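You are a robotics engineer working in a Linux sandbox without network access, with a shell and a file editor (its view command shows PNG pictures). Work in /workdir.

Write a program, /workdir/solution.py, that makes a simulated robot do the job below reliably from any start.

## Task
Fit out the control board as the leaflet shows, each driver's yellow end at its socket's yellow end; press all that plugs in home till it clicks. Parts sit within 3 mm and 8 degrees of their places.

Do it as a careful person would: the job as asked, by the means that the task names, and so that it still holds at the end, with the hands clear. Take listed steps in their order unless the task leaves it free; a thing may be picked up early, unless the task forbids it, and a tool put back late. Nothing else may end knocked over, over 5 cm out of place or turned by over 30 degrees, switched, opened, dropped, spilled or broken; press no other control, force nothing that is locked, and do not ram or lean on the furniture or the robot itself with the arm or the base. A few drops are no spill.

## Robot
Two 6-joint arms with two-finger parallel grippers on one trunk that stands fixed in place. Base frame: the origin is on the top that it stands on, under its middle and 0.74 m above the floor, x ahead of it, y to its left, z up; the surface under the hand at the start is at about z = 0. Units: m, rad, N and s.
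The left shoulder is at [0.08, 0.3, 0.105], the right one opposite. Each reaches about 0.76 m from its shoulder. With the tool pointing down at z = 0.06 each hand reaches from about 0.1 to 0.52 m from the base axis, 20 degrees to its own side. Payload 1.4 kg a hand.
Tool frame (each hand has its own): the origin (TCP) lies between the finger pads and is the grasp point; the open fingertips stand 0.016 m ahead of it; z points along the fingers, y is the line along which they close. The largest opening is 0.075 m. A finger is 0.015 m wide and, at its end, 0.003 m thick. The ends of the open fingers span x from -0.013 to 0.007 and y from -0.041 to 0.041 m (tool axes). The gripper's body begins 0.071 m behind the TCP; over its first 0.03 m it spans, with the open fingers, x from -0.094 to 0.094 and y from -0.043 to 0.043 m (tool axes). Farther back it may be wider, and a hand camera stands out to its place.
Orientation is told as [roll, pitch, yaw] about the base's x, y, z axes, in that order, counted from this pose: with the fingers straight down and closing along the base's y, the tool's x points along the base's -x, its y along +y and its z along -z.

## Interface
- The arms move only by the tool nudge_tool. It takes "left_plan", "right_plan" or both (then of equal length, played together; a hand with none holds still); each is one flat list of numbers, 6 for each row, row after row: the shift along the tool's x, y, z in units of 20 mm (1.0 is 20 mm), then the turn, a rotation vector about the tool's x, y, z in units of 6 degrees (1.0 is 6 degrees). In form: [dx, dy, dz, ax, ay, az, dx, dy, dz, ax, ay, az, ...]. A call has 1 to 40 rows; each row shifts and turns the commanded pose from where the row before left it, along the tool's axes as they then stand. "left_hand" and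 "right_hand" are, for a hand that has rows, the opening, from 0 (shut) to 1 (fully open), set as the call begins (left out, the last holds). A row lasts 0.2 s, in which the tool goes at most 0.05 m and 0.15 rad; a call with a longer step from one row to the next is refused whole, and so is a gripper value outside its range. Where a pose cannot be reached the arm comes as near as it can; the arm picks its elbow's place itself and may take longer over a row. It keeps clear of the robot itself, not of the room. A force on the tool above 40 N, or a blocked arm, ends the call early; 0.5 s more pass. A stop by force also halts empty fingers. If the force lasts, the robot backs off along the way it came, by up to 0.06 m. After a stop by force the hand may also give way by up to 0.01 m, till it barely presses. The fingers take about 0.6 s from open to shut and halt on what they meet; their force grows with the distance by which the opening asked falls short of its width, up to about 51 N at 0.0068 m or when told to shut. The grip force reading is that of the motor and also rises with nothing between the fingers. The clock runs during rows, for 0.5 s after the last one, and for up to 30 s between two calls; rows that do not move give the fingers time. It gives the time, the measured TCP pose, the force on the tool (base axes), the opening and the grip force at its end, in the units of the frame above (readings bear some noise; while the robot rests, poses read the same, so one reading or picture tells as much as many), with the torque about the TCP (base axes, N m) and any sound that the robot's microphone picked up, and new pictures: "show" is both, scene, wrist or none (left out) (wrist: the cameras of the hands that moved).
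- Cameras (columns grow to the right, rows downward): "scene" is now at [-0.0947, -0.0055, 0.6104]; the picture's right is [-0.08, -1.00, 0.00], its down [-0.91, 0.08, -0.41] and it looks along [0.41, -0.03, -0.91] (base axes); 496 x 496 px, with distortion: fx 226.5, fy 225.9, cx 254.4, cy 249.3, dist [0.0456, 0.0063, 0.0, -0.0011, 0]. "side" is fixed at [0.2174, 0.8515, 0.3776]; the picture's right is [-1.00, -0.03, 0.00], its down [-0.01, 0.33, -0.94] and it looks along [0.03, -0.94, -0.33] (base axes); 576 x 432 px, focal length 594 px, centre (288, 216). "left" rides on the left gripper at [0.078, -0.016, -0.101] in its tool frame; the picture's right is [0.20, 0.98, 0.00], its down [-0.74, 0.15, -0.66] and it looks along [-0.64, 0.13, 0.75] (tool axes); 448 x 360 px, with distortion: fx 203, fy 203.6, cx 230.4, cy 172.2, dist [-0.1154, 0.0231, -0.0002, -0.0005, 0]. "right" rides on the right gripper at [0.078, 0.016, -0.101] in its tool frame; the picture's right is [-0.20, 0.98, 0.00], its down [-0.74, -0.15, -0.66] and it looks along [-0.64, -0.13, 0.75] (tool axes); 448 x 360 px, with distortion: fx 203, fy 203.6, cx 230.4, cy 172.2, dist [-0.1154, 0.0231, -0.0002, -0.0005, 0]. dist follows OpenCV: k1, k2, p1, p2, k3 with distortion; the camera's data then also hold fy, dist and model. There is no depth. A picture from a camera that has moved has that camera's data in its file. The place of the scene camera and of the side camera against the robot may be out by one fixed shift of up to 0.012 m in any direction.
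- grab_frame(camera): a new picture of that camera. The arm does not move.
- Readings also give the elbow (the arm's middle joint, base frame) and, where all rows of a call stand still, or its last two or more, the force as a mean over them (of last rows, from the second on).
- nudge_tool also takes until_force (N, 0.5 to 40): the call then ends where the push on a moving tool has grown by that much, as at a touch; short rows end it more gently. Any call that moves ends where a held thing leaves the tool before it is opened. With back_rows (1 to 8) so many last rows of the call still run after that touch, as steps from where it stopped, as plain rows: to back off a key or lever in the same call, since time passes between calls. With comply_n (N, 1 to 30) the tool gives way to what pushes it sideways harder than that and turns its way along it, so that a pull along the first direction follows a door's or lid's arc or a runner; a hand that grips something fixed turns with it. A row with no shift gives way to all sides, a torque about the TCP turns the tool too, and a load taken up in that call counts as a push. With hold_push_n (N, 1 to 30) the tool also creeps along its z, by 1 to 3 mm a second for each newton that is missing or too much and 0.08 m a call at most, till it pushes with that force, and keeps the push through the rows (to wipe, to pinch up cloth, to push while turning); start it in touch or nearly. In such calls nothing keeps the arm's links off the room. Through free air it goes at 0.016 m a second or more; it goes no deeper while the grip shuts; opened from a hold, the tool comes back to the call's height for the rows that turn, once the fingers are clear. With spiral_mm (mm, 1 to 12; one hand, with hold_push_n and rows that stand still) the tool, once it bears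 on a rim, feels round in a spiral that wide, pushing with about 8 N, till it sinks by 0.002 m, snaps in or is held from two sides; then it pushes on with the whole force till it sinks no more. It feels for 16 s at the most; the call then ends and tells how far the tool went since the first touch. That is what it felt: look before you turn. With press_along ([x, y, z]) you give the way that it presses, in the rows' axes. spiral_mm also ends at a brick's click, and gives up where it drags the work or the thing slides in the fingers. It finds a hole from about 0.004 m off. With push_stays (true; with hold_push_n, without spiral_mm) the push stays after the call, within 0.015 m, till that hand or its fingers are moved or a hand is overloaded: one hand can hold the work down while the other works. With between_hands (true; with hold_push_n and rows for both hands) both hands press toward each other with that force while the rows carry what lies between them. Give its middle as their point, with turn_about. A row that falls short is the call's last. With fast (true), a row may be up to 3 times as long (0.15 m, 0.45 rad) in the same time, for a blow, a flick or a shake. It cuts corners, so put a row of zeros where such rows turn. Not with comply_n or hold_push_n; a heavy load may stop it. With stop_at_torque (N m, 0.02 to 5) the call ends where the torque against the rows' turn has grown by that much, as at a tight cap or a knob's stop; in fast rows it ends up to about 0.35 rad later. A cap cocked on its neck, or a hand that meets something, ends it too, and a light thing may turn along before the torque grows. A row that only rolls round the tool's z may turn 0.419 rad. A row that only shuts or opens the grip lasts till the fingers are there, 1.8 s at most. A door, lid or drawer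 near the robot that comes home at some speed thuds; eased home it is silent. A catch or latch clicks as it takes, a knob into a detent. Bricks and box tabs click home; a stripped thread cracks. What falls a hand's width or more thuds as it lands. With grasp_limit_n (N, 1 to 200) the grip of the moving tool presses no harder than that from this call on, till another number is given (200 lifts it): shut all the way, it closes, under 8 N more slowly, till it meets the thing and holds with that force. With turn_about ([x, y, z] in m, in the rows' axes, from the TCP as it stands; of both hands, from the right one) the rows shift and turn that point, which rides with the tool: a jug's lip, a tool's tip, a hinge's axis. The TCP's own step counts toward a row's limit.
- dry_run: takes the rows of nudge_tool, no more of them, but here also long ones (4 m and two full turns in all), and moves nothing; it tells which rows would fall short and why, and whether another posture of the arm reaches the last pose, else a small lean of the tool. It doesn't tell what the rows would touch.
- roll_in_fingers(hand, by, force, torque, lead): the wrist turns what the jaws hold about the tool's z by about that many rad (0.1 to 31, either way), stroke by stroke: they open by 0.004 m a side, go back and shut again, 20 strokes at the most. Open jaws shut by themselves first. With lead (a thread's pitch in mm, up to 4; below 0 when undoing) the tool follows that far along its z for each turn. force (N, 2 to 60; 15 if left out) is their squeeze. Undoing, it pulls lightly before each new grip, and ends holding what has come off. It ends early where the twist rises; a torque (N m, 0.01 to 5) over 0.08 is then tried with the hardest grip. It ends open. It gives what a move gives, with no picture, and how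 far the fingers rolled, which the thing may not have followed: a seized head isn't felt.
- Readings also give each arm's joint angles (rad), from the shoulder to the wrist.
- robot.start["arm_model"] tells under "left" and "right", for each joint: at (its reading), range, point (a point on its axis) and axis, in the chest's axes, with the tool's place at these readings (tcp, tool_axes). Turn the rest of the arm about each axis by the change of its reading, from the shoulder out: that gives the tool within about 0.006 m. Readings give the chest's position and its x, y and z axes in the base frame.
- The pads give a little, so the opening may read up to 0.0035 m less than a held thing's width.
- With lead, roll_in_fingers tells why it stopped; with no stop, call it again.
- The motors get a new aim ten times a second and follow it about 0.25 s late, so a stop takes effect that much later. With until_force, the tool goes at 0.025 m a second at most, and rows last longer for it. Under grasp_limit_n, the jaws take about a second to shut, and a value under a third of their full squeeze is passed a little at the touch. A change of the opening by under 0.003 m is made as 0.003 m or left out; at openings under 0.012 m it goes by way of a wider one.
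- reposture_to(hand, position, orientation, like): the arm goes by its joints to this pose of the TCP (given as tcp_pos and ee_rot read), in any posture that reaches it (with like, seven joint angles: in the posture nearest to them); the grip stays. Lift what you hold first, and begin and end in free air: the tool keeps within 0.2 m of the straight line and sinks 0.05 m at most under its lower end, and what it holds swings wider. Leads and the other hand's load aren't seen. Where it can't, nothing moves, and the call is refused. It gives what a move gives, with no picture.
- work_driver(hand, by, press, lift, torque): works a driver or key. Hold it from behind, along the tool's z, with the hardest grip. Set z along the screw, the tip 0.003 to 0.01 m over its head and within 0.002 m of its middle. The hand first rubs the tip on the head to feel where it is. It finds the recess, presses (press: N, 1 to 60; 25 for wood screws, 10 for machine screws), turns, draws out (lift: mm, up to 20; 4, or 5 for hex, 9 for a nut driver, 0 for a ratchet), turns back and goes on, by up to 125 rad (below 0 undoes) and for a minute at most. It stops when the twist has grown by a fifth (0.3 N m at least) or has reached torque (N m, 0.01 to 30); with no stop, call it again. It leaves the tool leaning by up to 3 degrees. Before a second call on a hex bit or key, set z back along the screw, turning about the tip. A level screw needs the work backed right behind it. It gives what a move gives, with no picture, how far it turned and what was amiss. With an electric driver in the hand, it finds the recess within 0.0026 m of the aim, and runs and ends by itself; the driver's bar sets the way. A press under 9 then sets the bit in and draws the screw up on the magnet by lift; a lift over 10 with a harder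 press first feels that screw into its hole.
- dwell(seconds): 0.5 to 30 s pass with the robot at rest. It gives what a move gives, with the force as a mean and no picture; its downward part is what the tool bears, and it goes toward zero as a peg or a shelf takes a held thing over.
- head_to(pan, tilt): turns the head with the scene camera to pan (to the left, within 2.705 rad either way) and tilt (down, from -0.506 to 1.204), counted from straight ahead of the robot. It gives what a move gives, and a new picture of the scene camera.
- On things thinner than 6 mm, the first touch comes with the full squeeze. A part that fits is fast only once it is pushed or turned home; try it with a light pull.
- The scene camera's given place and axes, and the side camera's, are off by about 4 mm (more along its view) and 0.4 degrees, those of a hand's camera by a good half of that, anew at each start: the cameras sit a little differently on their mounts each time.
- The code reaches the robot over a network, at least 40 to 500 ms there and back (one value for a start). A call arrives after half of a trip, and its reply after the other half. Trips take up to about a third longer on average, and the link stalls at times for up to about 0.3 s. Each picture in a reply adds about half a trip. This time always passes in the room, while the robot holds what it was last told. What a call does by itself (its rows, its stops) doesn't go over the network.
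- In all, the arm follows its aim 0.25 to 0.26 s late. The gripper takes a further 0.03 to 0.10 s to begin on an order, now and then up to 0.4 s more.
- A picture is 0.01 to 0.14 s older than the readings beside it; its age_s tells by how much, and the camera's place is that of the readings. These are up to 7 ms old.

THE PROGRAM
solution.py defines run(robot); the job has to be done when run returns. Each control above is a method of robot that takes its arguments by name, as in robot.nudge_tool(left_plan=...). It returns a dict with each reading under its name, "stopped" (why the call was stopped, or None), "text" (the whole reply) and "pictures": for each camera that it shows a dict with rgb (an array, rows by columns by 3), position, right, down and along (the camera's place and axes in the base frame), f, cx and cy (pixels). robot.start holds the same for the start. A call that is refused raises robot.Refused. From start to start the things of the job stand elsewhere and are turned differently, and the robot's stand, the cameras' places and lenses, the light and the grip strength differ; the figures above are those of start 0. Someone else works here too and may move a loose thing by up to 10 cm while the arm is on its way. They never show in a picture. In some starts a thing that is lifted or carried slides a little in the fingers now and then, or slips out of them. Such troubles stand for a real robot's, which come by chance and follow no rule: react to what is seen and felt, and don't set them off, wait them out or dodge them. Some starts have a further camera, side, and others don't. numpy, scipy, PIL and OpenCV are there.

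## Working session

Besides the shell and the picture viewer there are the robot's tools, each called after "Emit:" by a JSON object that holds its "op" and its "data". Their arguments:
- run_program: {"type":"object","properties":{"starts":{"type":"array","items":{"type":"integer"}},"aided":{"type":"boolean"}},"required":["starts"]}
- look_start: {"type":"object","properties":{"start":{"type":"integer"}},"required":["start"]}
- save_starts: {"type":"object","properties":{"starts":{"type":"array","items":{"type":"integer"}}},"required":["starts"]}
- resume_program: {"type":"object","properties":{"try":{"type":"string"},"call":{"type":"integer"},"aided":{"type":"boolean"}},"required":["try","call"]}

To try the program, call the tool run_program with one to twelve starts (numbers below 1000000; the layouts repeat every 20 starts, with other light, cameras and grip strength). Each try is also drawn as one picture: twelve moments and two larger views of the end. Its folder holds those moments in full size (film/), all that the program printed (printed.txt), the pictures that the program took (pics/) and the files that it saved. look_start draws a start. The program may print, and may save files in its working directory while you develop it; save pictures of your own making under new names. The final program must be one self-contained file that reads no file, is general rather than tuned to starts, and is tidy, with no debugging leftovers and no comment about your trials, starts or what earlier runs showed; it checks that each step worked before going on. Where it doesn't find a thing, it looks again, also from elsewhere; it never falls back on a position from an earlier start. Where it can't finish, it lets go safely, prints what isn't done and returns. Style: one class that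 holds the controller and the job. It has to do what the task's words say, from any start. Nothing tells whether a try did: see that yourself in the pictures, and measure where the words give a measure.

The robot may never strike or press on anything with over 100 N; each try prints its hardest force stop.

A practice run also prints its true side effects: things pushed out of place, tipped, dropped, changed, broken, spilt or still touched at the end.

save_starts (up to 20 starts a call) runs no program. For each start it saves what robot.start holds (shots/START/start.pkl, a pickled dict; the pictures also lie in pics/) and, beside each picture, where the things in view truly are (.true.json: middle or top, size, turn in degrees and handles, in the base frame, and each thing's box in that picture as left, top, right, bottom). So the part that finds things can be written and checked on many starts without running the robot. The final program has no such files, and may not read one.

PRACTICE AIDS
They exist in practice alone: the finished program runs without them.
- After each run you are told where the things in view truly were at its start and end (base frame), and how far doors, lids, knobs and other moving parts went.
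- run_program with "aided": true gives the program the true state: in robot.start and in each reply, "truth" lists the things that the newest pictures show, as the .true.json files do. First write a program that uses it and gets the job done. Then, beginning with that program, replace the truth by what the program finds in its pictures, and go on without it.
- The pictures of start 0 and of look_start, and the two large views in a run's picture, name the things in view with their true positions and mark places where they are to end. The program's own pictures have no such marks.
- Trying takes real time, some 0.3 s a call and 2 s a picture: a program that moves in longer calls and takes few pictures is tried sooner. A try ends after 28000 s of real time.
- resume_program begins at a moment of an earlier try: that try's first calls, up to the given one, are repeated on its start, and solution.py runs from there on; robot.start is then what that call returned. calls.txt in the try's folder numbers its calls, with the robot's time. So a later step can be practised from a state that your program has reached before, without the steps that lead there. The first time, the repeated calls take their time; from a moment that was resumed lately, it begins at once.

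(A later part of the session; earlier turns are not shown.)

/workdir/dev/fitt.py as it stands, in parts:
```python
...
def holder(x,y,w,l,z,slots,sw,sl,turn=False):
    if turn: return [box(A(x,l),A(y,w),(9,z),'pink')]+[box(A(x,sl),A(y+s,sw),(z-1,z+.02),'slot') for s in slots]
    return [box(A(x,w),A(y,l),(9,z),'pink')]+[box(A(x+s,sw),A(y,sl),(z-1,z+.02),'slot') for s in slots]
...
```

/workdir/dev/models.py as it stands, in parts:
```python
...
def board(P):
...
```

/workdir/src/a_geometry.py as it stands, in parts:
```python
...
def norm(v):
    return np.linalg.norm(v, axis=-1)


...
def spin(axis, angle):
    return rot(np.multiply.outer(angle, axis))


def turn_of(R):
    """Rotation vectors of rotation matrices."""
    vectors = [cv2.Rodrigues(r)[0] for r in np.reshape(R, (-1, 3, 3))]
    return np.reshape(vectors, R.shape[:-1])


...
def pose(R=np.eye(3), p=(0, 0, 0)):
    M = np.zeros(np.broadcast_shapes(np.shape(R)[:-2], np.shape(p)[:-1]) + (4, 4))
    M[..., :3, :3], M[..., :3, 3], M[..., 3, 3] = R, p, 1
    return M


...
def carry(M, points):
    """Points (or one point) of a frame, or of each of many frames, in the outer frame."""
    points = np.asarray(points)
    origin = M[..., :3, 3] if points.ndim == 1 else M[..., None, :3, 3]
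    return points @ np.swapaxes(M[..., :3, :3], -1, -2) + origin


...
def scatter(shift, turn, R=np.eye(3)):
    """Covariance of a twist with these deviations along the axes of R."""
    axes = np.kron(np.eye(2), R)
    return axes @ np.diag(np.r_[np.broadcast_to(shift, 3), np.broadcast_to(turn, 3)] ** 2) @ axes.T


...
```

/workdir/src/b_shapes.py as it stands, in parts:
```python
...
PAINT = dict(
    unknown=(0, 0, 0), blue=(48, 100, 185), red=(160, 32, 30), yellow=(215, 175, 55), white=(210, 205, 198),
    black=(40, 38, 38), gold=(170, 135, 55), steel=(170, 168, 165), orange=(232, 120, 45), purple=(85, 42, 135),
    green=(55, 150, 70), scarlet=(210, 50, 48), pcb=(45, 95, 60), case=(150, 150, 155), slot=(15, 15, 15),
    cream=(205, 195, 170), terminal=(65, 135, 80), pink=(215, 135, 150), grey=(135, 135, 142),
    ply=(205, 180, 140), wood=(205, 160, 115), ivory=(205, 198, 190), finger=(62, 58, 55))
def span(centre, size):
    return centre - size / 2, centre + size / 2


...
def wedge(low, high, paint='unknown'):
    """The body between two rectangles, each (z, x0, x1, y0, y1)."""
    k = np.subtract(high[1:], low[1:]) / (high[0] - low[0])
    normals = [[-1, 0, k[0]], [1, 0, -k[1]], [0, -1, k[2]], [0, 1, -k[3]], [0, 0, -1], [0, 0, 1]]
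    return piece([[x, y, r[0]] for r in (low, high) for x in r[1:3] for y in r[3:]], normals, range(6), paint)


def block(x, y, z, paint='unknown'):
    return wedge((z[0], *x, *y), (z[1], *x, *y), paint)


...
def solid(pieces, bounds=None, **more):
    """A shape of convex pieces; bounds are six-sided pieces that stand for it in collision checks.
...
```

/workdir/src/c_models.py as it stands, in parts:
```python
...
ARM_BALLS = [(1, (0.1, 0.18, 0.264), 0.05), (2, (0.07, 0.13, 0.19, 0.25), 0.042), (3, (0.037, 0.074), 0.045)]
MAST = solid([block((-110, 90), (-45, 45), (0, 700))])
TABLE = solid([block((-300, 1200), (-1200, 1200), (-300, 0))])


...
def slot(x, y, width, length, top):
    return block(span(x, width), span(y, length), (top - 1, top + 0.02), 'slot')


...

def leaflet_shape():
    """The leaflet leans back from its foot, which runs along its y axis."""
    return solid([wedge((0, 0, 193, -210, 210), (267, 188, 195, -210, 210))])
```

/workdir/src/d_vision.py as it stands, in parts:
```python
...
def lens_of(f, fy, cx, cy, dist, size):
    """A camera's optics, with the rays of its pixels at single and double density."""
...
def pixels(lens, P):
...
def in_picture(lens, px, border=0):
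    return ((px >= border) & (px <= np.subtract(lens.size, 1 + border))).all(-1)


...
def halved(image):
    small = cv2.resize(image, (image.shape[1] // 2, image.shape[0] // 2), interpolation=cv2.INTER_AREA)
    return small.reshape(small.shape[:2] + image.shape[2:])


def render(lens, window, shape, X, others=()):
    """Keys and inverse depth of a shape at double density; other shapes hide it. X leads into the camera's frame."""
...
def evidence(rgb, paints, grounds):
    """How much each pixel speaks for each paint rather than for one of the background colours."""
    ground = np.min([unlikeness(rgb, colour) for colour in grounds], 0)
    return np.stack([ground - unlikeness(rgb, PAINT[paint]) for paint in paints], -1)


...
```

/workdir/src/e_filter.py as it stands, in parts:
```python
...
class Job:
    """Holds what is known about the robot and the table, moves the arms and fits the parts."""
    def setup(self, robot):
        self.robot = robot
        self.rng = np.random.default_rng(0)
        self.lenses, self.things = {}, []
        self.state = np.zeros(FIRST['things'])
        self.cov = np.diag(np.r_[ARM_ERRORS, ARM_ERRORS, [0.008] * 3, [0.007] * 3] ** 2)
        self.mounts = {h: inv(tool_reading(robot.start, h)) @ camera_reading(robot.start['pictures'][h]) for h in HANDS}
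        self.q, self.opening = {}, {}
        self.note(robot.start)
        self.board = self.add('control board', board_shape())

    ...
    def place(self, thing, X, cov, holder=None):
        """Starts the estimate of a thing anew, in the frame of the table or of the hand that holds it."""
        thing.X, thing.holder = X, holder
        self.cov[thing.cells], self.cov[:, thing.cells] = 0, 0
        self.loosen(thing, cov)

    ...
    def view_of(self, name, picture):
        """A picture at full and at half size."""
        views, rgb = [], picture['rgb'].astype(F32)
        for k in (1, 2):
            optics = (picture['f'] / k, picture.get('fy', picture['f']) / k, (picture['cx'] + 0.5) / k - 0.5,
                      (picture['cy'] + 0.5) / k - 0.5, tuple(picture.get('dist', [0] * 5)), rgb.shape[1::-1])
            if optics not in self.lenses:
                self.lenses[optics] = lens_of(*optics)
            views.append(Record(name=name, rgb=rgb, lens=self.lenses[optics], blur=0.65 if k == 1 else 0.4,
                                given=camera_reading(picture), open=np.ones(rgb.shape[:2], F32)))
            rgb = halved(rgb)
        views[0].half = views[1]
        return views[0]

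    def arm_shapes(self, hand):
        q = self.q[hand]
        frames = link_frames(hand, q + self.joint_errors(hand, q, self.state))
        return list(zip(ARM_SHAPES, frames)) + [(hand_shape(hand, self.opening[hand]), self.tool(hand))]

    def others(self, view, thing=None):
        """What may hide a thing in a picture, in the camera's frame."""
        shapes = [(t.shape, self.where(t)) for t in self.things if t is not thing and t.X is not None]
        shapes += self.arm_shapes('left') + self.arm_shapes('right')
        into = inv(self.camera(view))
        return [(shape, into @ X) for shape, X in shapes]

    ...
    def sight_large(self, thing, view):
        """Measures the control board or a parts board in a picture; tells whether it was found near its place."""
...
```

View /workdir/v/a.png

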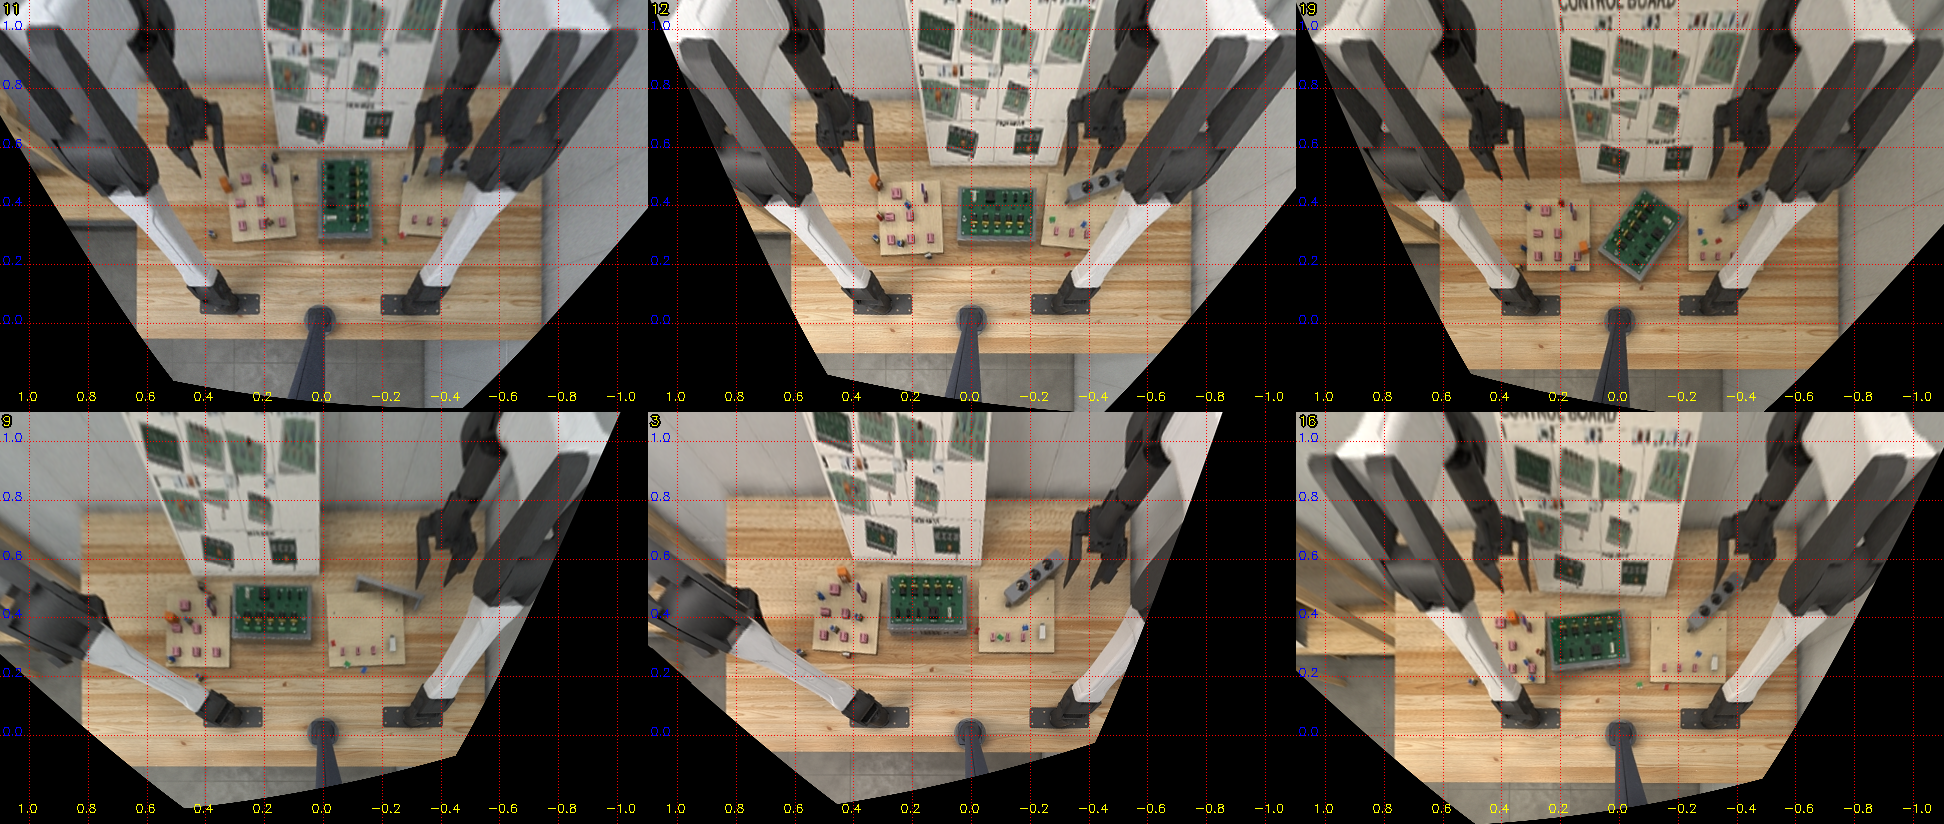

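```bash
cd /workdir && python3 - <<'EOF'
s=open('src/c_models.py').read()
s=s.replace('''MAST = solid([block((-110, 90), (-45, 45), (0, 700))])
TABLE = solid([block((-300, 1200), (-1200, 1200), (-300, 0))])
''','''STAND = solid([block((-120, 65), (-50, 50), (0, 700))] + [block((15, 105), span(y, 220), (0, 20)) for y in (-305, 305)]
              + [block((10, 110), span(y, 100), (0, 100)) for y in (-300, 300)])
TABLE = solid([block((-300, 1200), (-1200, 1200), (-300, 0))])
''')
s=s[:s.index('def leaflet_shape')]+'''def holder(x, y, width, length, top, slots, long):
    return [block(span(x, width), span(y, length), (9, top), 'pink')] + [slot(x + s, y, 2.9, long, top) for s in slots]


def parts_board_shape(hand):
    """The board with foam holders on one hand's side, its y axis pointing away from the robot."""
    if hand == 'left':
        groups = [holder(x, y, 22.5, 29.3, 19, (-6.35, 6.35), 21.6) for x, y in ((-65, -75), (0, -75), (65, -75), (0, 0))]
        groups += [holder(-40, 75, 30.5, 30.5, 20, (-8, 8), 16.7), holder(55, 60, 12, 29, 19, (0,), 22),
                   [block(span(-65, 29.3), span(0, 22.5), (9, 19), 'pink'), slot(-65, -6.35, 21.6, 2.9, 19),
                    slot(-65, 6.35, 21.6, 2.9, 19)]]
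    else:
        groups = [holder(x, -80, 12.5, 25.5, 20, (0,), 16.8) for x in (-75, -25, 25)]
        groups += [[block(span(x, 4), span(45, 4), (9, 14), 'black')] for x in (-102, 102)]
    plate = block(span(0, 210 if hand == 'left' else 250), (-120, 120), (0, 9), 'ply')
    marks = np.r_[[g[0].verts[4:].mean(0) for g in groups], plate.verts[4:]]
    return solid([plate] + sum(groups, []), [plate] + [g[0] for g in groups], marks=marks, blunt=0.25)


def leaflet_shape():
    """The leaflet leans back from its foot, which runs along its y axis."""
    return solid([wedge((0, 0, 193, -210, 210), (267, 186, 195, -210, 210))])


LEAFLET_FOOT = solid([block((0, 45), (-210, 210), (0, 1), 'white'), block((-25, 0), (-240, 240), (0, 1), 'wood'),
                      block((0, 45), (-250, -222), (0, 1), 'wood'), block((0, 45), (222, 250), (0, 1), 'wood')])
'''
open('src/c_models.py','w').write(s)
s=open('src/d_vision.py').read()
s+='''

PLAN_CELL, PLAN_LOW, PLAN_HIGH = 0.003, np.array([0, -0.7]), np.array([0.8, 0.7])


def plan_pixels(view, camera, height):
    """For the cells of a level grid over the table: their pixels, and whether the picture shows them."""
    x, y = np.meshgrid(*map(np.arange, PLAN_LOW, PLAN_HIGH, [PLAN_CELL] * 2))
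    P = carry(inv(camera), np.stack([x, y, np.full(x.shape, height)], -1).reshape(-1, 3)).reshape(x.shape + (3,))
    px = pixels(view.lens, P).astype(F32)
    shown = in_picture(view.lens, px, 1) & (norm(P[..., :2]) < view.lens.widest * P[..., 2])
    return px * shown[..., None], shown * cv2.remap(view.open, px * shown[..., None], None, cv2.INTER_LINEAR)


def plan_of(views, height, paints, grounds):
    """The evidence for each paint on a level grid, as the mean over pictures given with their cameras."""
    total, weight = 0, 0.05
    for view, camera in views:
        px, shown = plan_pixels(view, camera, height)
        signs = evidence(cv2.remap(view.rgb, px, None, cv2.INTER_LINEAR), paints, grounds)
        total, weight = total + signs * shown[..., None], weight + shown[..., None]
    return (total / weight).astype(F32)


def plan_search(plan, shape, paints, yaws, lying=np.eye(3)):
    """For each turn about the vertical: how well a shape's top view fits the plan at best, and its pose there."""
    size = 2 * int(shape.radius / PLAN_CELL) + 3
    lens = lens_of(5 / PLAN_CELL, 5 / PLAN_CELL, size // 2, size // 2, np.zeros(5), (size, size))
    top_view = pose(DOWN @ lying, 5 * Z_AXIS - DOWN @ lying @ shape.middle)
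    masks = halved(shape.named[render(lens, np.array([(0, 0), lens.size]), shape, top_view)[0]])[:, ::-1]
    found = []
    for yaw in yaws:
        turn = cv2.getRotationMatrix2D((size // 2, size // 2), -np.degrees(yaw), 1)
        match = sum(cv2.filter2D(plan[..., k], -1, cv2.warpAffine(masks[..., shape.names.index(paint)], turn, (size, size)),
                                 borderType=cv2.BORDER_CONSTANT) for k, paint in enumerate(paints))
        j, i = np.unravel_index(match.argmax(), match.shape)
        R = spin(Z_AXIS, yaw) @ lying
        origin = PLAN_LOW + np.array([i, j]) * PLAN_CELL - (R @ shape.middle)[:2]
        found.append((float(match[j, i]), pose(R, [*origin, -(shape.verts @ R[2]).min()])))
    return sorted(found, key=lambda f: -f[0])
'''
open('src/d_vision.py','w').write(s)
s=open('src/e_filter.py').read()
s=s.replace('''        views, rgb = [], picture['rgb'].astype(F32)
''','''        views, rgb = [], picture['rgb'].astype(F32) * self.gains.get(name, F32(1))
''').replace("self.lenses, self.things = {}, []","self.lenses, self.gains, self.things = {}, {}, []")
s=s.replace('''    def arm_shapes(''','''    def balance(self, name, picture):
        """Sets a camera's colour gains so that the wood in its picture has its usual colour."""
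        view = self.masked(self.view_of(name, picture))
        px, shown = plan_pixels(view, self.camera(view), 0)
        near = (shown > 0.99)[60:-60, 35:190]
        rgb = cv2.remap(view.rgb, px, None, cv2.INTER_LINEAR)[60:-60, 35:190][near]
        wood = rgb[(rgb[:, 0] > 1.05 * rgb[:, 1]) & (rgb[:, 1] > 1.1 * rgb[:, 2]) & (rgb[:, 0] > 70)]
        self.gains[name] = (np.array(PAINT['wood']) / np.median(wood, 0)).astype(F32)

    def masked(self, view, thing=None, things=None):
        """The view with what the robot and known things cover marked as not open."""
        others = self.others(view, thing, things)
        keys, _ = render(view.half.lens, np.array([(0, 0), view.half.lens.size]), TABLE, pose(p=-Z_AXIS), others)
        covered = cv2.dilate((keys == 1).astype(np.uint8), np.ones((3, 3), np.uint8))
        view.open = 1 - cv2.resize(covered.astype(F32), view.lens.size)
        return view

    def arm_shapes(''')
s=s.replace('''    def others(self, view, thing=None):''','''    def others(self, view, thing=None, things=None):''')
s=s.replace("for t in self.things if t is not thing and t.X is not None]\n        shapes +=","for t in things or self.things if t is not thing and t.X is not None]\n        shapes +=")
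open('src/e_filter.py','w').write(s)
EOF
cat > dev/tcoarse.py <<'EOF'
import sys,time,json; sys.path[:0]=['/workdir/src']
from e_filter import *
import pickle
np.set_printoptions(precision=2,suppress=True,linewidth=200)
for s in range(20):
    st=pickle.load(open(f'/workdir/shots/{s}/start.pkl','rb')); j=Job(); j.setup(Record(start=st)); t=time.time(); j.log=lambda *a:None
    tr=json.load(open(f'/workdir/shots/{s}/pics/000_scene.true.json'))['things']
    for n in ('scene',)+HANDS: j.balance(n,st['pictures'][n])
    v=j.masked(j.view_of('scene',st['pictures']['scene'])); V=[(v,j.camera(v))]; out=[]
    def err(X,name,dy=0):
        c=X[:3,3]; t=min([t for t in tr if t['name']==name],key=lambda t:norm(t['centre']-c),default=None)
        if t: return '%5.1f %5.1f %5.1f'%(*((c-t['centre'])[:2]*1e3),(np.degrees(turn_of(X[:3,:3])[2])-t['yaw']+dy+180)%360-180)
    P=['pcb','black','yellow','case']; f=plan_search(plan_of(V,.043,P,[PAINT['wood'],PAINT['ply'],PAINT['white']]),j.board.shape,P,np.arange(60)*np.pi/30)
    out.append(err(f[0][1],'control board'))
    j.place(j.board,f[0][1],scatter([.01,.01,1e-4],[5e-4,5e-4,.05])); ok=j.sight_large(j.board,v); out.append(str(ok)+err(j.board.X,'control board')); V=[(v,j.camera(v))]
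    plan=plan_of(V,.019,['pink','ply'],[PAINT['wood'],PAINT['white']]); plan[...,0]=4*np.maximum(plan[...,0]-np.maximum(plan[...,1],0),-.2); plan[...,1]*=.15
    yb=j.board.X[1,3]
    for h in HANDS:
        side=SIDE[h]*(np.arange(plan.shape[0])*PLAN_CELL+PLAN_LOW[1]-yb)>0
        f=plan_search(plan*side[:,None,None],parts_board_shape(h),['pink','ply'],np.radians(np.arange(-120,-59,2))); out.append(err(f[0][1],'parts board')+' %.0f'%f[0][0])
    P=['white','wood']; plan=plan_of(V,0,['white'],[PAINT['wood'],PAINT['ply']]); plan=np.concatenate([plan,-plan],-1)
    f=plan_search(plan,LEAFLET_FOOT,P,np.radians(np.arange(-20,21,2))); out.append(err(f[0][1]@pose(p=[.0965,0,0]),'leaflet',-90))
    print(s,*[j.gains[n] for n in j.gains],*out,sep='|')
print(time.time()-t)
EOF
python3 dev/tcoarse.py
```

```text
0|[1.18 1.08 0.98]|[0.94 0.86 0.8 ]|[1.17 1.09 1.01]| 13.0  -7.0  -1.0|True  4.1  -5.0  -0.2|  1.0  -6.0  -1.0 183|314.0 259.0 -30.0 81|-223.5  81.0   1.0
1|[1.34 1.18 1.02]|[1.   0.87 0.74]|[1.19 1.04 0.88]| 12.0   1.0   2.0|True  8.0   0.7   0.0|  0.0  -2.0   0.0 81|314.0 199.0 -31.0 78|-254.5   9.0  -4.0
2|[1.2  1.12 1.09]|[1.13 1.01 0.92]|[1.19 1.09 1.01]| 11.0   4.0   1.0|True  7.6   2.4  -0.6|  3.0   0.0   0.0 353|  6.0   6.0  -2.0 70|-201.5 -82.0  -1.0
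3|[1.17 1.08 1.01]|[1.02 0.93 0.83]|[1.25 1.14 1.04]|  8.0   8.0   0.0|True  2.0   6.7  -0.1|  0.0   6.0   0.0 141|246.0 -270.0 -26.0 38|None
4|[1.47 1.37 1.31]|[1.31 1.17 1.12]|[1.31 1.21 1.16]|  7.0   1.0   1.0|True  1.7   1.0   0.5| -1.0   1.0   0.0 91|466.0 -74.0  29.0 55|-232.5 -70.0   0.0
5|[1.27 1.11 1.04]|[1.09 0.97 0.89]|[1.51 1.31 1.21]| 13.0   2.0  -1.0|True  9.3   0.8   0.4|  3.0   0.0   0.0 100|324.0 -273.0 -30.0 77|-254.5 -37.0   2.0
6|[1.32 1.18 1.09]|[1.13 1.   0.92]|[1.25 1.1  0.98]| 14.0   4.0   0.0|True  2.7   2.3  -0.6| -1.0   4.0   2.0 34|  2.0   9.0   0.0 59|-226.5 -29.0   2.0
7|[1.17 1.03 0.94]|[1.32 1.16 1.05]|[1.29 1.15 1.04]| 13.0  -3.0  -3.0|True  6.2  -2.2  -0.8|282.0 220.0  -3.0 19|319.0 -263.0 -28.0 77|-261.5  22.0   1.0
8|[1.41 1.21 1.09]|[1.35 1.16 1.01]|[1.43 1.26 1.13]|  3.0  -1.0   1.0|True -1.6  -1.3  -0.2| -8.0  -3.0   0.0 175|298.0 -279.0 -30.0 53|-262.5  -2.0   4.0
9|[1.38 1.26 1.17]|[1.27 1.09 0.94]|[1.3  1.17 1.08]|  5.0   7.0   1.0|True  2.1   5.5  -0.5| -3.0   2.0   1.0 216|  3.0   7.0  -2.0 92|None
10|[1.22 1.08 1.  ]|[1.   0.89 0.82]|[1.5  1.29 1.16]|  7.0   2.0   0.0|True  4.0   2.3   0.1|  0.0   2.0   0.0 243|285.0 -235.0   0.0 21|-227.5   2.0  -1.0
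11|[1.36 1.2  1.06]|[1.14 1.02 0.91]|[1.21 1.06 0.95]| 13.0   7.0  -1.0|True  5.5   8.4  -0.3|  4.0   7.0   0.0 92|274.0 -272.0 -36.0 41|-259.5  73.0   0.0
12|[1.14 1.05 0.96]|[0.92 0.82 0.73]|[1.13 0.97 0.86]|  7.0  -1.0   1.0|True  4.4  -0.5   0.2| -1.0  -3.0  -1.0 156|302.0 279.0 -24.0 59|-244.5  66.0   0.0
13|[1.09 1.01 0.98]|[1.06 0.93 0.86]|[1.25 1.11 1.04]| 11.0  -0.0  -2.0|True  0.2  -1.5  -0.4| -2.0  -2.0   0.0 110|304.0 -248.0 -30.0 87|-268.5 -94.0  -1.0
14|[1.42 1.23 1.15]|[1.27 1.12 1.04]|[1.22 1.1  1.05]|  2.0   1.0  -1.0|True -3.5  -0.0   0.4| -8.0  -2.0   0.0 411|  0.0   8.0   0.0 139|-268.5 -46.0  -2.0
15|[1.2  1.04 0.92]|[1.17 1.06 0.94]|[1.25 1.12 1.02]|  5.0   3.0   0.0|True -0.2   2.6   0.3| -8.0   0.0   0.0 197|304.0 -270.0 -28.0 69|-226.5 -50.0  -1.0
16|[1.19 1.11 1.07]|[1.18 1.07 1.  ]|[1.23 1.13 1.06]|  1.0  -2.0   0.0|True -3.0  -2.6   0.1|374.0  22.0   4.0 24|317.0 -266.0 -30.0 83|-229.5 -33.0   3.0
17|[1.23 1.15 1.12]|[1.23 1.13 1.08]|[1.03 0.93 0.88]|  9.0  -1.0   0.0|True  1.1   0.0  -0.2| -1.0  -1.0   0.0 305|326.0 -277.0 -30.0 30|-235.5  60.0  -1.0
18|[1.08 1.   0.98]|[0.99 0.92 0.88]|[1.1  1.02 1.01]| 20.0  -0.0   2.0|True  6.0  -0.5  -0.1|  1.0  -5.0   0.0 112|280.0 -278.0 -30.0 52|-258.5 -80.0   0.0
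19|[1.37 1.27 1.24]|[1.21 1.09 1.  ]|[1.73 1.53 1.45]|  4.0  -2.0   0.0|True  1.3  -1.2  -0.1| -1.0  -2.0   0.0 42|323.0 276.0 -30.0 62|-231.5 100.0  -1.0
2.1912152767181396
```

```bash
cd /workdir; ls; wc -l src/*.py dev/*.py
```

```text
dev
pics
runs
shots
solution.py
src
start0
v
  175 src/a_geometry.py
   96 src/b_shapes.py
  157 src/c_models.py
  352 src/d_vision.py
  192 src/e_filter.py
   12 dev/armerr.py
   22 dev/armerr2.py
   69 dev/base.py
   38 dev/fitb.py
   19 dev/fitb2.py
   10 dev/fitb3.py
   14 dev/fitb4.py
   15 dev/fitf.py
   40 dev/fitf2.py
   25 dev/fitp.py
   32 dev/fitt.py
   69 dev/models.py
   10 dev/mont.py
   15 dev/rect.py
   22 dev/replay4.py
   30 dev/shapefit.py
   12 dev/t1.py
   24 dev/tcoarse.py
   11 dev/tfing.py
   44 dev/tour.py
  250 dev/vis.py
 1755 total
```

```bash
cd /workdir; cat src/a_geometry.py src/b_shapes.py
```

```text
"""Fits out the control board with two arms.

Everything is found by matching drawn models against the pictures. One Kalman filter holds the places of all
things and the errors of both arms. A part that lies the wrong way for its socket is passed from hand to hand
till one hand can plug it in. Models are written in mm; all else is in m, rad and N.
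"""
from types import SimpleNamespace as Record

import cv2
import numpy as np

F32 = np.float32
MM = 1e-3
X_AXIS, Y_AXIS, Z_AXIS = np.eye(3)
SKEW = -np.cross(np.eye(3)[:, None], np.eye(3)).reshape(3, 9)
DOWN = np.diag([-1.0, 1.0, -1.0])


# ---------------------------------------------------------------- poses

def norm(v):
    return np.linalg.norm(v, axis=-1)


def unit(v):
    return np.asarray(v, float) / norm(v)[..., None]


def rot(v):
    """Rotation matrices of rotation vectors."""
    v = np.asarray(v, float)
    angle = norm(v)[..., None, None] + 1e-12
    cross = (v @ SKEW).reshape(v.shape + (3,))
    return np.eye(3) + np.sin(angle) / angle * cross + (1 - np.cos(angle)) / angle ** 2 * (cross @ cross)


def spin(axis, angle):
    return rot(np.multiply.outer(angle, axis))


def turn_of(R):
    """Rotation vectors of rotation matrices."""
    vectors = [cv2.Rodrigues(r)[0] for r in np.reshape(R, (-1, 3, 3))]
    return np.reshape(vectors, R.shape[:-1])


def facing(d):
    """A rotation whose z axis is d."""
    d = unit(d)
    x = unit(np.cross(np.where(abs(d[..., 1:2]) < 0.9, Y_AXIS, X_AXIS), d))
    return np.stack([x, np.cross(d, x), d], -1)


def pose(R=np.eye(3), p=(0, 0, 0)):
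    M = np.zeros(np.broadcast_shapes(np.shape(R)[:-2], np.shape(p)[:-1]) + (4, 4))
    M[..., :3, :3], M[..., :3, 3], M[..., 3, 3] = R, p, 1
    return M


def shifted(M, d):
    return pose(M[..., :3, :3], M[..., :3, 3] + d)


def inv(M):
    R = np.swapaxes(M[..., :3, :3], -1, -2)
    return pose(R, -(R @ M[..., :3, 3:])[..., 0])


def carry(M, points):
    """Points (or one point) of a frame, or of each of many frames, in the outer frame."""
    points = np.asarray(points)
    origin = M[..., :3, 3] if points.ndim == 1 else M[..., None, :3, 3]
    return points @ np.swapaxes(M[..., :3, :3], -1, -2) + origin


def twist(d, pivot):
    """The motion that turns by d[3:] about the pivot and shifts by d[:3]."""
    R = rot(d[..., 3:])
    return pose(R, d[..., :3] + pivot - R @ pivot)


def gap(A, B, pivot):
    """The twist about the pivot that takes B to A."""
    D = A @ inv(B)
    return np.concatenate([carry(D, pivot) - pivot, turn_of(D[..., :3, :3])], -1)


def straight(A, B, step=0.03, turn=0.12):
    """Poses on the straight way from A to B."""
    d = gap(B, A, A[:3, 3])
    rows = max(1, int(np.ceil(max(norm(d[:3]) / step, norm(d[3:]) / turn))))
    return twist(np.linspace(0, 1, rows + 1)[:, None] * d, A[:3, 3]) @ A


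def scatter(shift, turn, R=np.eye(3)):
    """Covariance of a twist with these deviations along the axes of R."""
    axes = np.kron(np.eye(2), R)
    return axes @ np.diag(np.r_[np.broadcast_to(shift, 3), np.broadcast_to(turn, 3)] ** 2) @ axes.T


# ---------------------------------------------------------------- arms

HANDS = ('left', 'right')
OTHER = {'left': 'right', 'right': 'left'}
SIDE = {'left': 1, 'right': -1}
SHOULDER, UPPER_ARM, FOREARM, WRIST = 0.02, 0.264, 0.25224, 0.074
TOOL = np.array([0.044, 0, 0.1663])
JOINT_AXES = np.array([Z_AXIS, Y_AXIS, Y_AXIS, Y_AXIS, X_AXIS, Z_AXIS])
LINKS = np.array([SHOULDER * X_AXIS, UPPER_ARM * Z_AXIS, FOREARM * Z_AXIS, WRIST * Z_AXIS, 0 * Z_AXIS, TOOL])
LINK_MASSES = np.array([0, 1.3, 0.9, 0.45, 0.35, 0.7])
JOINT_LOW = np.array([-2.5, -1.5359, 0.25, -1.2957, -1.45, -2.0595])
JOINT_HIGH = np.array([2.5, 2.0595, 2.8141, 1.7760, 1.45, 2.0595])
FULL_OPENING = 0.075


def arm_base(hand):
    return np.array([0.06, 0.3 * SIDE[hand], 0.105])


def link_frames(hand, q):
    """The frames at the six joints, each turned with its link, and last that of the tool."""
    turns, M, frames = pose(rot(q[..., None] * JOINT_AXES)), pose(p=arm_base(hand)), []
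    for k, link in enumerate(pose(p=LINKS)):
        frames.append(M @ turns[..., k, :, :])
        M = frames[-1] @ link
    return np.stack(frames + [M], -3)


def tool_at(hand, q):
    return link_frames(hand, q)[..., -1, :, :]


def joints_for(hand, M):
    """Joint angles for tool poses, and the room left to the nearest limit (below 0: out of reach)."""
    R = M[..., :3, :3]
    wrist, z = M[..., :3, 3] - R @ TOOL - arm_base(hand), R[..., 2]
    swing = np.arctan2(wrist[..., 1], wrist[..., 0])
    c, s = np.cos(swing), np.sin(swing)
    pitch = np.arctan2(-c * z[..., 0] - s * z[..., 1], -z[..., 2]) + np.pi
    yaw = np.arcsin(np.clip(s * z[..., 0] - c * z[..., 1], -1, 1))
    axis = np.stack([c * np.cos(pitch), s * np.cos(pitch), -np.sin(pitch)], -1)
    roll = -np.arctan2((axis * R[..., 1]).sum(-1), (axis * R[..., 0]).sum(-1))
    out = norm(wrist[..., :2]) - SHOULDER - WRIST * np.sin(pitch)
    up = wrist[..., 2] - WRIST * np.cos(pitch)
    stretch = (out ** 2 + up ** 2 - UPPER_ARM ** 2 - FOREARM ** 2) / (2 * UPPER_ARM * FOREARM)
    elbow = np.arccos(np.clip(stretch, -1, 1))
    lift = np.arctan2(out, up) - np.arctan2(FOREARM * np.sin(elbow), UPPER_ARM + FOREARM * np.cos(elbow))
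    q = np.stack([swing, lift, elbow, pitch - lift - elbow, yaw, roll], -1)
    return q, np.minimum(q - JOINT_LOW, JOINT_HIGH - q).min(-1) - np.maximum(stretch - 1, 0)


def gravity_torques(hand, q):
    frames = link_frames(hand, q)
    joints = frames[..., :6, :3, 3]
    centres = joints + (frames[..., :6, :3, :3] @ (LINKS / 2)[..., None])[..., 0]
    moment = np.cumsum((centres * LINK_MASSES[:, None])[..., ::-1, :], -2)[..., ::-1, :]
    lever = moment - joints * np.cumsum(LINK_MASSES[::-1])[::-1, None]
    axes = (frames[..., :6, :3, :3] @ JOINT_AXES[..., None])[..., 0]
    return 9.81 * (axes[..., 1] * lever[..., 0] - axes[..., 0] * lever[..., 1])


def rows_for(path):
    """The plan of nudge_tool that leads along tool poses."""
    steps = inv(path[:-1]) @ path[1:]
    return np.c_[steps[:, :3, 3] / 0.02, turn_of(steps[:, :3, :3]) / np.radians(6)]


def tool_reading(reply, hand):
    roll, pitch, yaw = reply[hand + '_ee_rot']
    return pose(spin(Z_AXIS, yaw) @ spin(Y_AXIS, pitch) @ spin(X_AXIS, roll) @ DOWN, reply[hand + '_tcp_pos'])


def camera_reading(picture):
    u, _, vt = np.linalg.svd(np.array([picture['right'], picture['down'], picture['along']]).T)
    return pose(u @ vt, picture['position'])
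from a_geometry import *


# ---------------------------------------------------------------- shapes

PAINT = dict(
    unknown=(0, 0, 0), blue=(48, 100, 185), red=(160, 32, 30), yellow=(215, 175, 55), white=(210, 205, 198),
    black=(40, 38, 38), gold=(170, 135, 55), steel=(170, 168, 165), orange=(232, 120, 45), purple=(85, 42, 135),
    green=(55, 150, 70), scarlet=(210, 50, 48), pcb=(45, 95, 60), case=(150, 150, 155), slot=(15, 15, 15),
    cream=(205, 195, 170), terminal=(65, 135, 80), pink=(215, 135, 150), grey=(135, 135, 142),
    ply=(205, 180, 140), wood=(205, 160, 115), ivory=(205, 198, 190), finger=(62, 58, 55))


def span(centre, size):
    return centre - size / 2, centre + size / 2


def piece(verts, normals, sides, paint):
    verts, normals = np.array(verts) * MM, unit(normals)
    return Record(verts=verts, normals=normals, offsets=(verts @ normals.T).max(0), sides=sides, paint=paint)


def wedge(low, high, paint='unknown'):
    """The body between two rectangles, each (z, x0, x1, y0, y1)."""
    k = np.subtract(high[1:], low[1:]) / (high[0] - low[0])
    normals = [[-1, 0, k[0]], [1, 0, -k[1]], [0, -1, k[2]], [0, 1, -k[3]], [0, 0, -1], [0, 0, 1]]
    return piece([[x, y, r[0]] for r in (low, high) for x in r[1:3] for y in r[3:]], normals, range(6), paint)


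def block(x, y, z, paint='unknown'):
    return wedge((z[0], *x, *y), (z[1], *x, *y), paint)


def rod(x, y, radius, z, paint, faces=10):
    angles = np.arange(faces) * 2 * np.pi / faces
    corner = radius / np.sqrt(np.sinc(2 / faces))
    verts = [[x + corner * np.cos(a), y + corner * np.sin(a), h] for a in angles + np.pi / faces for h in z]
    normals = np.r_[np.c_[np.cos(angles), np.sin(angles), 0 * angles], [-Z_AXIS, Z_AXIS]]
    return piece(verts, normals, [6] * faces + [4, 5], paint)


def solid(pieces, bounds=None, **more):
    """A shape of convex pieces; bounds are six-sided pieces that stand for it in collision checks.

    Faces of one paint that look the same way share a key, as they share their shade. Key 0 is the background,
    key 1 what cannot be predicted.
    """
    keys = [('wood', -1), ('unknown', 0)]
    for p in pieces:
        own = [(p.paint, side * (p.paint != 'unknown')) for side in p.sides]
        keys += [k for k in dict.fromkeys(own) if k not in keys]
        p.ids = np.array([keys.index(k) for k in own], np.uint8)
    verts = np.vstack([p.verts for p in pieces])
    middle = (verts.min(0) + verts.max(0)) / 2
    names = sorted({k[0] for k in keys[2:]})
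    bounds = bounds or pieces
    shape = Record(
        pieces=pieces, keys=keys, verts=verts, middle=middle, radius=norm(verts - middle).max(), names=names,
        firsts=np.cumsum([0] + [len(p.verts) for p in pieces[:-1]]), stencils=None,
        colours=np.array([PAINT[k[0]] for k in keys], F32),
        named=np.array([[k[0] == name for name in names] for k in keys], F32),
        planes=np.array([np.c_[p.normals, -p.offsets] for p in bounds]), corners=np.array([p.verts for p in bounds]))
    vars(shape).update(more)
    return shape


def walls_of(shape, X):
    """The bounds of a shape at a pose: their planes and their corners."""
    return shape.planes @ inv(X), carry(X, shape.corners)


def joined(walls):
    return tuple(np.concatenate(part) for part in zip(*walls))


def clearance(walls, points, radii=0, beyond=0.03):
    """How far each set of balls stays off the walls and off the table, counted up to a distance."""
    planes, corners = walls
    flat = points.reshape(-1, 3)
    reach = beyond + np.max(radii)
    near = ((corners.min(1) < flat.max(0) + reach) & (corners.max(1) > flat.min(0) - reach)).all(1)
    coords, room = np.vstack([flat.T, np.ones(len(flat))]).astype(F32), np.full(len(flat), reach, F32)
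    for sides in planes[near].astype(F32):
        np.minimum(room, (sides @ coords).max(0), out=room)
    return np.minimum((room.reshape(points.shape[:-1]) - radii).min(-1), beyond)


def skin(corners, step):
    """Points on the surface of six-sided pieces."""
    points = []
    for c in np.reshape(corners, (-1, 2, 2, 2, 3)):
        counts = [int(norm(np.diff(c, axis=k)).max() / step) + 2 for k in range(3)]
        w = [np.linspace([1, 0], [0, 1], n) for n in counts]
        inner = np.pad(np.ones(np.subtract(counts, 2), bool), 1)
        points.append(np.einsum('ai,bj,ck,ijkd->abcd', *w, c)[~inner])
    return np.vstack(points)
```

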